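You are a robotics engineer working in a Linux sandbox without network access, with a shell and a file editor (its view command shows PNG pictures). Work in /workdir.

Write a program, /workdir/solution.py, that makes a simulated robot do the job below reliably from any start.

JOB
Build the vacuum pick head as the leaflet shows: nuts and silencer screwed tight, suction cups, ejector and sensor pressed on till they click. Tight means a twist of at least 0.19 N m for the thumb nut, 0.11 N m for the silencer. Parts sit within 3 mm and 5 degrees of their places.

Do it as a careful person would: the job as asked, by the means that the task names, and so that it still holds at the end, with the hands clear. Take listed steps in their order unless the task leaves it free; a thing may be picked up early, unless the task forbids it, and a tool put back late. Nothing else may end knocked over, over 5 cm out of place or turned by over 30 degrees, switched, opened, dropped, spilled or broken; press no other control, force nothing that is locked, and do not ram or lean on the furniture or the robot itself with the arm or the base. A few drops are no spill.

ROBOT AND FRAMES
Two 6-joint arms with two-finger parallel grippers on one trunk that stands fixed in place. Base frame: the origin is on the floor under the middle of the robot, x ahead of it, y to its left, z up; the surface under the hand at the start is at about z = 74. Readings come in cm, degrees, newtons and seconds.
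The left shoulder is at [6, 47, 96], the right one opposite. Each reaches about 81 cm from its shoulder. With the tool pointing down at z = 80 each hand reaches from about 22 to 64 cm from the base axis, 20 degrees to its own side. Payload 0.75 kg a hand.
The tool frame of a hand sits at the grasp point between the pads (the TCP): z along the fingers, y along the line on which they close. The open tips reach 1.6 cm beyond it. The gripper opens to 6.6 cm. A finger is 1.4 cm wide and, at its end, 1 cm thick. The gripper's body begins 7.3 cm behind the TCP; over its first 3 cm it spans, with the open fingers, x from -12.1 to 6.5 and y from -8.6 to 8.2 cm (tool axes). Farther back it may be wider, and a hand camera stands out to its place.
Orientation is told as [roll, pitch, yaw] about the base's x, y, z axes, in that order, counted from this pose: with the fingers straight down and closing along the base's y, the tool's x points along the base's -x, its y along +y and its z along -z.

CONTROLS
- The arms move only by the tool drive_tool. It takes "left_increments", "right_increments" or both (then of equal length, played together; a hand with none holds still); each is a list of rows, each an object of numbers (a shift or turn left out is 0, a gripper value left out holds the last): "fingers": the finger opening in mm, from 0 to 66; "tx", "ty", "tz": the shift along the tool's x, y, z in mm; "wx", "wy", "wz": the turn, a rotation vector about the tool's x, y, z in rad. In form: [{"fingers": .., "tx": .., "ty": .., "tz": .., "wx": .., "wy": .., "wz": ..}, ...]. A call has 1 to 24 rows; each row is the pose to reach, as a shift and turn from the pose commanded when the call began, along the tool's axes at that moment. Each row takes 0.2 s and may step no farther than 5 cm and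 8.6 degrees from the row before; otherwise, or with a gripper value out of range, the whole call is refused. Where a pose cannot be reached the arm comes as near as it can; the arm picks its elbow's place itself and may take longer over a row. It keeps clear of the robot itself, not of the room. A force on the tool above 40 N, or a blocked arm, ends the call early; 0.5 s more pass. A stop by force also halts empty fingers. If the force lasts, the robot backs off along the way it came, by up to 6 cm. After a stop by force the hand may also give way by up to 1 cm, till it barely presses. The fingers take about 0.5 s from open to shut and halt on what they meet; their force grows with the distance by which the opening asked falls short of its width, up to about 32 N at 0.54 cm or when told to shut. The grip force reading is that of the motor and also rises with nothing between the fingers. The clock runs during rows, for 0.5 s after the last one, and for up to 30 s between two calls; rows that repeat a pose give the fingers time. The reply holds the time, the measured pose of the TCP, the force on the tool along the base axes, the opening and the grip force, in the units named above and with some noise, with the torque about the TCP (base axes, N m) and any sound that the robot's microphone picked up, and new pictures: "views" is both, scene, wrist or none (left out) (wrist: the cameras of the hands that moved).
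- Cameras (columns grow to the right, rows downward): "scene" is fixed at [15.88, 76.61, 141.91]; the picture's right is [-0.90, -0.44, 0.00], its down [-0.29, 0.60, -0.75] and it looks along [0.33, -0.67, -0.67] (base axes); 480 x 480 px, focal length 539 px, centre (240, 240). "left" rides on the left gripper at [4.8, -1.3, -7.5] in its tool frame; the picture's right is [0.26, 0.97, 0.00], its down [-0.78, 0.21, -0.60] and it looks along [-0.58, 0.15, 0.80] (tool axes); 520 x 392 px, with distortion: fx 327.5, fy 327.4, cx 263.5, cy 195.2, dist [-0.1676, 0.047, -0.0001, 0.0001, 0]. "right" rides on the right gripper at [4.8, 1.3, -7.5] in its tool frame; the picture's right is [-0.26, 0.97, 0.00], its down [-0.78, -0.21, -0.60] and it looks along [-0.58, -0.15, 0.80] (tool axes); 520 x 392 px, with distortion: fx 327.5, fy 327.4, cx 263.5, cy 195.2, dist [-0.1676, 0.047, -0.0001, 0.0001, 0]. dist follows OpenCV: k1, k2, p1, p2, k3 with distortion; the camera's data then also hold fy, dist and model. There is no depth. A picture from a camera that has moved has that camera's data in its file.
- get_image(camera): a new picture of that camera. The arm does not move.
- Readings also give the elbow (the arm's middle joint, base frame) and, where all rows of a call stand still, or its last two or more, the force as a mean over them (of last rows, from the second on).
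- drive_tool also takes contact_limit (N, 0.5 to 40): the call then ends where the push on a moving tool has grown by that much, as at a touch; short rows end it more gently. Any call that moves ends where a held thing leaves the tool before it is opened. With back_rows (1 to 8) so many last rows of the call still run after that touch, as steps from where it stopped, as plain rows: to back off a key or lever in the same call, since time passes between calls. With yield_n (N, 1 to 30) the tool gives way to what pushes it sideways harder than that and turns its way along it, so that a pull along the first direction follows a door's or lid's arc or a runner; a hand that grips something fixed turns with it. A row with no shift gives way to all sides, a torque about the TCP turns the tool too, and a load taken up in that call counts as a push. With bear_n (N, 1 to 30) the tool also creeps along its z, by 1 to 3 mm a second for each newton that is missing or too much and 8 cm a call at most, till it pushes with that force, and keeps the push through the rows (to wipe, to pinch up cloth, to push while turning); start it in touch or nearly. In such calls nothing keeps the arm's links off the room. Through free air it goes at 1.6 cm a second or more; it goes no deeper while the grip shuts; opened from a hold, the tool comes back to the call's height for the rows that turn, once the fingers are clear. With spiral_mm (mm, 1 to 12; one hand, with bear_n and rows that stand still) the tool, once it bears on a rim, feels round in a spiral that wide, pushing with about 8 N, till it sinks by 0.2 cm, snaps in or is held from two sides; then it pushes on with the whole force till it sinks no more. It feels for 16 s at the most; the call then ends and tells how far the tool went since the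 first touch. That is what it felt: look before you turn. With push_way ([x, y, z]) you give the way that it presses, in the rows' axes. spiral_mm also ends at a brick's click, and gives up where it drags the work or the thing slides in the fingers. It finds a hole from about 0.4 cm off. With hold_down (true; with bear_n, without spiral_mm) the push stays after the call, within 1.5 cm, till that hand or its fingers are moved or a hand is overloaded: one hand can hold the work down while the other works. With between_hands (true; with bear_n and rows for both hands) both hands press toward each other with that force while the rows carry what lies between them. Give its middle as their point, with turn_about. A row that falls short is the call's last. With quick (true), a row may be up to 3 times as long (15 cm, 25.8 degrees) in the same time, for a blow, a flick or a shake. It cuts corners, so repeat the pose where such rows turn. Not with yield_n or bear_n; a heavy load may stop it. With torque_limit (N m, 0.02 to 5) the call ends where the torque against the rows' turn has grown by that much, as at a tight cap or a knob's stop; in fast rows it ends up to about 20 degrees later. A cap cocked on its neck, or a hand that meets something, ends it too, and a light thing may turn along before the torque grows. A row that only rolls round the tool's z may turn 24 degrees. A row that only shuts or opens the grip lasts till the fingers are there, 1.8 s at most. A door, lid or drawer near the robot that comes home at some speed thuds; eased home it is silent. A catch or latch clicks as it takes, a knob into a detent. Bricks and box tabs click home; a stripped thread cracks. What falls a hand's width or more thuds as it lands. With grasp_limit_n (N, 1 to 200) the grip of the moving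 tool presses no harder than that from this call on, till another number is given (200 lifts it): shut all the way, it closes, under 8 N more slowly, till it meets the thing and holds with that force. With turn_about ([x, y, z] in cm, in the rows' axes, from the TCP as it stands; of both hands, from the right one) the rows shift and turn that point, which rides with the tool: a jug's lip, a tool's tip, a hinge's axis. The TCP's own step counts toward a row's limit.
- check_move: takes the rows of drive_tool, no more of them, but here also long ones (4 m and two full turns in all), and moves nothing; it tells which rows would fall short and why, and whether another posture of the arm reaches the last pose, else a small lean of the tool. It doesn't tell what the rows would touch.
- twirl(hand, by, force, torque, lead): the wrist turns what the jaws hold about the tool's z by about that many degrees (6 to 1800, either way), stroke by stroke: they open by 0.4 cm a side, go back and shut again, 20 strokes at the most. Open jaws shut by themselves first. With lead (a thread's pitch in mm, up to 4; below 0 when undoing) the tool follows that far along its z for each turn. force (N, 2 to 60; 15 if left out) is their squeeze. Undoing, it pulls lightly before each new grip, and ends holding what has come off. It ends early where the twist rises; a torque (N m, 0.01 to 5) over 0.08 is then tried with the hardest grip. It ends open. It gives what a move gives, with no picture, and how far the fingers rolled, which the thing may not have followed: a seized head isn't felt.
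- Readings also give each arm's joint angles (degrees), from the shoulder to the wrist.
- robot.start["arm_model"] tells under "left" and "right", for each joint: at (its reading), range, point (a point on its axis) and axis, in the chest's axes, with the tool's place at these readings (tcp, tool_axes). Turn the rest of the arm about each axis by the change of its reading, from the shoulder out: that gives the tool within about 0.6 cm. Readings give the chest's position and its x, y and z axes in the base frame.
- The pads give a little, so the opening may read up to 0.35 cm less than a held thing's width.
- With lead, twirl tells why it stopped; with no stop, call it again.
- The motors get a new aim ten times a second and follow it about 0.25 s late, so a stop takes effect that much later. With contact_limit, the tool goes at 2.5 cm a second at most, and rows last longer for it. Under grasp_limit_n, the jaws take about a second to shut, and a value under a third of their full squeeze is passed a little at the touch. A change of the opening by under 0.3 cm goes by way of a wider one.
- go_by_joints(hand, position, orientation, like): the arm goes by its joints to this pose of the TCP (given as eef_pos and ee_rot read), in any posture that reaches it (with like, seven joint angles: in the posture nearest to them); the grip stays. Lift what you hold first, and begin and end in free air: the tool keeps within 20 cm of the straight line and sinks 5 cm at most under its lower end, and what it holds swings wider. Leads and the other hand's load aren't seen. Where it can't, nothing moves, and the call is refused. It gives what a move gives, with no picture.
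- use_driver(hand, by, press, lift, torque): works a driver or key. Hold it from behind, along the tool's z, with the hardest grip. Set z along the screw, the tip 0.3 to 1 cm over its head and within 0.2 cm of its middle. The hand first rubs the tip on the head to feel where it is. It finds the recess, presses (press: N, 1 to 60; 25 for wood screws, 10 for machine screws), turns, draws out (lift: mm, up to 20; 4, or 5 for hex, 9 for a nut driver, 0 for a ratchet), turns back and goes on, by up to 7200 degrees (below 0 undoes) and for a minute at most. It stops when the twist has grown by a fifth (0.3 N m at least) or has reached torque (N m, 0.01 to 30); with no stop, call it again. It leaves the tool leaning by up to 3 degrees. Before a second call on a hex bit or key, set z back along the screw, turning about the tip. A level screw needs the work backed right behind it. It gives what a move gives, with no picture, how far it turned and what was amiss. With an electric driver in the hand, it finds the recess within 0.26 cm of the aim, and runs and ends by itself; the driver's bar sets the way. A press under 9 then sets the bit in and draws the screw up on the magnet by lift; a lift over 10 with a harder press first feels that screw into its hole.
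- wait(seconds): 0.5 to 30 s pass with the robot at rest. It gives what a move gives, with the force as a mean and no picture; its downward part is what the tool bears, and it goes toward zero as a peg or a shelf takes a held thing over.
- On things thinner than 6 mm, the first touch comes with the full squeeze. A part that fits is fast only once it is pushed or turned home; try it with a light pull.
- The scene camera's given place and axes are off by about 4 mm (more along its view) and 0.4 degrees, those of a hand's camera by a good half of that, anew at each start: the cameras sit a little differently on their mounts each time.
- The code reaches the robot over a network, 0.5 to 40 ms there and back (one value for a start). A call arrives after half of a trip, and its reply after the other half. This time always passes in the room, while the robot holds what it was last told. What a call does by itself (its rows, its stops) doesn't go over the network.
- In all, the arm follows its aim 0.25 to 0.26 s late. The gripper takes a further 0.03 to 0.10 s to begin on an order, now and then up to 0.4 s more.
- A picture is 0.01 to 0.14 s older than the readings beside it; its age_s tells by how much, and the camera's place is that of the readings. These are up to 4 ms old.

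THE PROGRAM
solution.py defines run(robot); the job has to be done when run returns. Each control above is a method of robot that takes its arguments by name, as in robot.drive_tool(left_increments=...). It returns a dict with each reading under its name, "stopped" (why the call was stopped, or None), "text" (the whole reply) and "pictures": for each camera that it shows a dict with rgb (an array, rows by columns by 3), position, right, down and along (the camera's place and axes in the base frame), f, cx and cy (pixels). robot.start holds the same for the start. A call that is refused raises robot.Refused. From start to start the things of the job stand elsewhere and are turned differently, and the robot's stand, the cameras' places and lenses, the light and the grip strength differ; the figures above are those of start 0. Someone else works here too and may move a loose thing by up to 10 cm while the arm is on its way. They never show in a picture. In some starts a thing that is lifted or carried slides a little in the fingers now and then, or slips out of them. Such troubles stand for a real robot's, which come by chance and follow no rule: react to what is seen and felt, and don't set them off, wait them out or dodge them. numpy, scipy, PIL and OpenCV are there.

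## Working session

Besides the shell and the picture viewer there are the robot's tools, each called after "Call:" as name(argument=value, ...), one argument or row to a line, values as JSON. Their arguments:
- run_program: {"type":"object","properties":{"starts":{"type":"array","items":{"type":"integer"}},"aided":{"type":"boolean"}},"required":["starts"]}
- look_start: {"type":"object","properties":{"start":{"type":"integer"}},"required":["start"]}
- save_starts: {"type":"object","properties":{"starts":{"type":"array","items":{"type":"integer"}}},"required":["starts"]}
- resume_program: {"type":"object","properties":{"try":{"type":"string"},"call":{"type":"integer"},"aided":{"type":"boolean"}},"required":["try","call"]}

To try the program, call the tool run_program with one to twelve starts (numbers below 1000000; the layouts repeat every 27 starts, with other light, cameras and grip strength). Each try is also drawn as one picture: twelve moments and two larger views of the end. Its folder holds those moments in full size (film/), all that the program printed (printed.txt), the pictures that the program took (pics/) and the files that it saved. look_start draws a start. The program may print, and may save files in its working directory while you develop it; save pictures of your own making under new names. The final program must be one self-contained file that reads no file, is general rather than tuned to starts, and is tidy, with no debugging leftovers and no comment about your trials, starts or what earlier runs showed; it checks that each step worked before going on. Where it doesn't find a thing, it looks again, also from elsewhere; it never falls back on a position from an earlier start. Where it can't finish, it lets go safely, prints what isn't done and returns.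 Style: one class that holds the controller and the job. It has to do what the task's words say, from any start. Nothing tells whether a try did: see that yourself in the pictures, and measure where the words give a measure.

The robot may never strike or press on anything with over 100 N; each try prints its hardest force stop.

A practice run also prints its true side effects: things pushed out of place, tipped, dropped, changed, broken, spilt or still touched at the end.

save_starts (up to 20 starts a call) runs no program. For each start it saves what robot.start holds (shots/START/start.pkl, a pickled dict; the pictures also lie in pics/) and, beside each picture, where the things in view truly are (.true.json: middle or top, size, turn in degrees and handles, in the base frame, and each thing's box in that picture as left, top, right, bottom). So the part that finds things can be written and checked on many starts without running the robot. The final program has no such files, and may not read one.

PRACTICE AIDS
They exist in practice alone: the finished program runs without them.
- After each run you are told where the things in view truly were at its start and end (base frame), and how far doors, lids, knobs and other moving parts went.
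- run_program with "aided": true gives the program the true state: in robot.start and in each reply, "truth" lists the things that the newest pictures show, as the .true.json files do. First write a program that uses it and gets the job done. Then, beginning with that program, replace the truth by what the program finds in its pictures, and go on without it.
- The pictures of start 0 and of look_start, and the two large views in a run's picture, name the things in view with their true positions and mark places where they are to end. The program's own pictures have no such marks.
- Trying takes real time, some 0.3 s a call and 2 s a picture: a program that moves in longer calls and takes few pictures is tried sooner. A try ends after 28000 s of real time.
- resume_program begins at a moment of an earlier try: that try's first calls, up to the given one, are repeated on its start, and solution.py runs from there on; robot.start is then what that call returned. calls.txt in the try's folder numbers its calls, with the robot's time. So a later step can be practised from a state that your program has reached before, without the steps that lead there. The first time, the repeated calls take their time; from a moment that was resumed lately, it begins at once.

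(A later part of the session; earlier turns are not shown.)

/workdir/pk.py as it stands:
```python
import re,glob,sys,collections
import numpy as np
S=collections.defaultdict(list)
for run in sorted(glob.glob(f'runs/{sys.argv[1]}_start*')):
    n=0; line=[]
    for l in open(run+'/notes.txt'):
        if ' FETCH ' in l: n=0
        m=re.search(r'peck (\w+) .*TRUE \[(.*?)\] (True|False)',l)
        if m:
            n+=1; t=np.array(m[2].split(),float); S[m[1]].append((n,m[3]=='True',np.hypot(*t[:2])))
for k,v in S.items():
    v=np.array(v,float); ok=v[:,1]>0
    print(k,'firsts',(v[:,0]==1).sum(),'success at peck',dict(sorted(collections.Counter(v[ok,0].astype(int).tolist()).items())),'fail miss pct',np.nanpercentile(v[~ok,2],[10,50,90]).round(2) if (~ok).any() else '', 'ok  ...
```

```bash
cd /workdir && awk -F'[][]' '$2>=195 && $2<=360' runs/030_start155/notes.txt | grep -v survey | cut -c1-210
```

```text
[199] inspect stem [30.42 21.99 74.8 ] cup(36,17,-0.1 m0.96) ste(30,22,1.0 t97 m0.83)
[199] FETCH stem left cost 6.9 lean 45/52 grip [0.   1.2  3.77] -> seat
[202]   sight stem [0.04 0.21 0.07] 0.3 80 0.92
[205]   sight stem [ 0.03 -0.16  0.06] 0.1 74 0.97
[205]   at grasp [-0.08  0.1   0.16] true-est [-0.15  0.07 -0.02] tilt 97/97
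[206]   shut 1.06 1.2
[210]   load -4.91 [-0.08  0.02 -0.71] 38 13 1.0 (17, 38) H [-1.72 -0.    3.37] true-est [-0.05  0.18 -0.04] tilt 0/0
[210]   body [ 0.03 -0.03  0.04] 183 0.96
[218]   peck stem [-0.07  0.03  0.42] 0.35 [ 0.03 -0.15  0.34]  TRUE [ 0.06 -0.6  -0.13] False
[225]   peck stem [0.06 0.05 0.33] 0.34 [ 0.17 -0.21  0.33]  TRUE [ 0.11 -0.5  -0.15] False
[230]   peck stem [ 0.04 -0.05  0.34] 0.31 [ 0.03 -0.09  0.29]  TRUE [ 0.17 -0.64 -0.18] False
[233]   load -0.03 [ 0.19 -0.   -0.14] 33 26 0.79 (33, 40) H [-1.8   0.02  2.66] true-est [-0.18 -0.1  -0.33] tilt 3/0
[233]   body [-0.07  0.01  0.01] 207 0.98
[240]   peck stem [ 0.04 -0.06  0.54] 0.28 [0.15 0.01 0.15]  TRUE [ 0.2  -0.36 -0.18] False
[247]   peck stem [ 0.06 -0.03  0.46] 0.14 [ 0.05 -0.03  0.14]  TRUE [ 0.21 -0.3  -0.18] False
[254]   peck stem [-0.08 -0.03  0.17] 0.17 [ 0.03 -0.04  0.15]  TRUE [-0.05 -0.55 -0.18] False
[257]   load -0.06 [ 0.24 -0.02 -0.27] 42 29 1.0 (42, 40) H [-1.8   0.02  2.66] true-est [-0.22 -0.07 -0.11] tilt 5/1
[257]   body [ 0.05 -0.03 -0.04] 190 0.95
[262]   peck stem [0.06 0.04 0.52] 0.5 [ 0.22 -0.13  0.49]  TRUE [ 0.23 -0.44  0.03] False
[266]   peck stem [ 0.03 -0.01  0.5 ] 0.44 [0.31 0.18 0.3 ]  TRUE [ 0.22  0.2  -0.16] False
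[272]   peck stem [-0.01  0.    0.35] 0.32 [ 0.09 -0.17  0.32]  TRUE [ 0.21 -0.8  -0.14] False
[277]   peck stem [-0.01  0.04  0.35] 0.35 [ 0.09 -0.1   0.34]  TRUE [-0.21 -0.28 -0.12] False
[282]   peck stem [ 0.06 -0.04  0.34] 0.34 [ 0.16 -0.04  0.33]  TRUE [ 0.47 -0.47 -0.12] False
[283] SETBACK the stem does not go home
[285]   load -0.0 [-0.27  0.02  0.18] 14 3 0.38 (14, 23) H [-1.55  0.    2.39] true-est [-0.28 -0.14 -0.32] tilt 14/0
[287]   load 0.01 [-0.14 -0.02  0.3 ] 23 24 0.62 (23, 20) H [-1.82  0.02  2.57] true-est [-0.57  0.3  -0.  ] tilt 13/1
[291]   placed [ 0.01 -0.09  0.03] [34.4 24.  74. ]
[297] REACH [' row 2 (row 2: joint 5 at its end (1 is at the shoulder); short by 0.8 cm and 0.0 degrees)']
[322]   body [-0.02  0.05  0.03] 1302 0.95
[325]   body [ 0.05 -0.05  0.05] 301 0.97
[325]   sits stem [0.   0.02 1.11] 0.17 21 true [ 2.46 -2.83  4.  ] tilt 0 yaw 57
[327]   body [ 0.01 -0.   -0.03] 760 0.92
[327]   sits stem [-0.02  0.02  1.1 ] 0.14 35 true [ 2.46 -2.83  4.  ] tilt 0 yaw 57
[329]   body [ 0.11  0.01 -0.04] 1158 0.89
[329]   sits stem [-0.03  0.01  1.18] 0.16 58 true [ 2.46 -2.83  4.  ] tilt 0 yaw 57
[333] inspect stem [36.34 22.89 74.79] cup(36,17,0.0 m1.00) cup(39,34,-0.0 m0.98) ste(36,23,1.1 t97 m0.85)
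[333] FETCH stem left cost 8.6 lean 60/37 grip [0.   1.08 3.83] -> seat
[335]   sight stem [ 0.02 -0.01 -0.01] 1.3 122 0.95
[338]   sight stem [-0.   -0.   -0.01] 1.1 114 0.87
[338]   at grasp [ 0.06 -0.07 -0.16] true-est [-0.21  0.19  0.03] tilt 97/95
[339]   shut 1.07 1.2
[343]   load 0.0 [0.   0.01 0.03] 68 68 0.89 (68, 71) H [ 2.66 -0.    3.06] true-est [-0.15  0.15 -0.04] tilt 2/0
[343]   body [ 0.96 -0.07 -0.22] 67 0.84
[348]   peck stem [-0.    0.03  0.37] -0.36 [ 0.02  0.07 -0.36]  TRUE [ 0.15  0.02 -0.41] True
[351]   lowered 0.12
[358]   body [-1.18  0.07  0.23] 420 0.91
[358]   sits stem [ 0.01 -0.01  0.04] 0.94 99 true [ 7.47 -2.96  4.  ] tilt 0 yaw 95
[358] CK 3 clock 616.2 cpu 184
```

```bash
cd /workdir && grep -a -h -E "dragged|haul" runs/030_start1{36,54,55,60,61,70,77}/notes.txt runs/029_start*/notes.txt | cut -c1-120 | head -70; python3 pk.py 030 2>&1 | tail -30
```

```text
[71]   haul [ 0.16 -0.44  0.  ] [0. 0. 0.] -0.01
[78]   dragged [-0.09  0.41] -0.98 -1.48
[371]   haul [ 0.06 -0.53 -0.  ] [0. 0. 0.] 0.0
[372]   haul [ 0.12 -0.22 -0.  ] [ 0.24 -2.11  0.  ] 0.03
[379]   dragged [-0.08  0.18] -0.5 -1.72
[73]   haul [-0.96  1.   -0.  ] [0. 0. 0.] 0.03
[74]   haul [ 0.56 -0.6  -0.  ] [-3.84  4.01  0.  ] 0.0
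[75]   haul [ 0.59 -0.65 -0.  ] [-1.61  1.63  0.  ] 0.0
[76]   haul [ 0.58 -0.65  0.  ] [ 0.76 -0.95  0.  ] -0.01
[83]   dragged [-0.56  0.58] 0.57 -2.5
[70]   haul [-0.53 -0.3  -0.  ] [0. 0. 0.] 0.01
[71]   haul [-0.46 -0.21  0.  ] [-2.12 -1.2   0.  ] -0.02
[72]   haul [ 0.43  0.32 -0.  ] [-3.97 -2.02  0.  ] 0.01
[73]   haul [ 0.58  0.41 -0.  ] [-2.25 -0.73  0.  ] 0.01
[80]   dragged [-0.18 -0.12] 8.5 0.15
[88]   haul [ 0.04 -0.05 -0.  ] [0. 0. 0.] 0.02
[95]   dragged [0.31 0.28] 8.61 -0.61
[156]   haul [-0.59 -0.34  0.  ] [0. 0. 0.] -0.04
[157]   haul [-0.36 -0.26  0.  ] [-2.34 -1.37  0.  ] -0.06
[165]   dragged [0.62 0.14] -1.83 -1.42
[96]   haul [-0.12 -0.17 -0.  ] [0. 0. 0.] 0.01
[103]   dragged [0.13 0.19] 0.08 -1.66
[77]   haul [-0.3   0.07 -0.  ] [0. 0. 0.] 0.03
[84]   dragged [ 0.39 -0.03] 0.91 -1.45
[96]   haul [-0.19 -0.15 -0.  ] [0. 0. 0.] 0.0
[103]   dragged [0.28 0.11] -0.07 -1.62
[117]   haul [-0.52  0.1  -0.  ] [0. 0. 0.] 0.0
[118]   haul [-0.13  0.09  0.  ] [-2.1   0.41  0.  ] -0.0
[125]   dragged [ 0.08 -0.14] -0.69 -1.41
[73]   haul [-0.13  0.45 -0.  ] [0. 0. 0.] 0.04
[80]   dragged [ 0.2  -0.45] -0.54 -1.45
[77]   haul [-0.63  0.42 -0.  ] [0. 0. 0.] 0.04
[78]   haul [-0.31  0.29 -0.  ] [-2.52  1.69  0.  ] 0.05
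[85]   dragged [ 0.38 -0.38] 0.92 -1.54
[212]   haul [0.02 0.05 0.  ] [0. 0. 0.] -0.02
[250]   haul [ 0.14  0.11 -0.  ] [0. 0. 0.] 0.15
[293]   haul [-0.02  0.07 -0.  ] [0. 0. 0.] 0.2
[73]   haul [-0.31 -0.07  0.  ] [0. 0. 0.] -0.01
[80]   dragged [0.33 0.03] 0.87 -1.64
[113]   haul [-0.55  0.18 -0.  ] [0. 0. 0.] 0.03
[114]   haul [ 0.05 -0.01 -0.  ] [-2.19  0.73  0.  ] 0.03
[121]   dragged [-0.05 -0.03] 0.34 -2.15
stem firsts 49 success at peck {1: 41, 2: 3, 3: 3, 5: 1} fail miss pct [0.16 0.35 0.64] ok miss [0.14 0.3 ]
nut firsts 24 success at peck {1: 24} fail miss pct  ok miss [0.12 0.2 ]
silencer firsts 12 success at peck {1: 11, 2: 1} fail miss pct [0.26 0.26 0.26] ok miss [0.11 0.18]
ejector firsts 12 success at peck {1: 11, 2: 1} fail miss pct [0.3 0.3 0.3] ok miss [0.11 0.28]
sensor firsts 12 success at peck {1: 10, 2: 1, 3: 1} fail miss pct [0.18 0.2  0.34] ok miss [0.11 0.17]
cup firsts 48 success at peck {1: 45, 2: 3} fail miss pct [0.07 0.17 0.26] ok miss [0.1 0.2]
```

```bash
cd /workdir && grep -a -h -E "SETBACK" runs/02[4-9]_start*/notes.txt runs/030_start*/notes.txt | sed 's/^\[[0-9]*\] //' | cut -c1-70 | sort | uniq -c | sort -rn; grep -a -E "SOUND" runs/02[4-9]_start*/notes.txt runs/030_start*/notes.txt | cut -c1-150; ls -la runs/*/log.pk | wc -l; awk 'length>100 && !/#D$/' src/[a-f]_*.py | wc -l; cat ed.py
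```

```text
     28 SETBACK the body is not where it was
     19 SETBACK the fingers did not close on the part as they should
     11 SETBACK the silencer is not where it was
     11 SETBACK the nut cannot be grasped on its seat
      9 SETBACK the strip is not where it was
      7 SETBACK the nut is not where it was
      6 SETBACK the strip lies out of reach
      5 SETBACK no silencer is to be seen
      5 SETBACK no nut is to be seen
      4 SETBACK the cup is not where it was
      4 SETBACK the body is not to be seen
      4 SETBACK the arm does not come to its pose
      3 SETBACK the ejector cannot be grasped
      3 SETBACK the cup does not go home
      3 SETBACK the cup cannot be brought there as it is held
      2 SETBACK the stem does not go home
      2 SETBACK the silencer does not go home
      2 SETBACK the ejector is not where it was
      2 SETBACK a pose is out of reach
      1 SETBACK the sensor is not where it was
      1 SETBACK the nut does not go home
      1 SETBACK the hand did not get to its place
      1 SETBACK the ejector does not go home
      1 SETBACK the ejector cannot be brought there as it is held
      1 SETBACK the arm was stopped on its way: stopped in row 9 (right hand):
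      1 SETBACK the arm was stopped on its way: stopped in row 4 (right hand):
      1 SETBACK the arm was stopped on its way: stopped in row 3 (right hand):
      1 SETBACK the arm was stopped on its way: a pose is out of reach
      1 SETBACK no sensor is to be seen
      1 SETBACK no cup is to be seen
runs/024_start6/notes.txt:[239] SOUND ['heard: thud']
runs/028_start2/notes.txt:[791] SOUND ['heard: pop']
48
28
def sub(part,*pairs):
    p=f'/workdir/src/{part}.py'; s=open(p).read()
    for a,b in zip(pairs[::2],pairs[1::2]):
        assert s.count(a)==1,(s.count(a),a[:80]); s=s.replace(a,b)
    open(p,'w').write(s)
def block(part,start,end,new):
    """replace from the line holding start up to (not including) the text end"""
    p=f'/workdir/src/{part}.py'; s=open(p).read()
    assert s.count(start)==1,(s.count(start),start); i=s.index(start); j=s.index(end,i+len(start)) if end else len(s)
    open(p,'w').write(s[:i]+new+s[j:])
```

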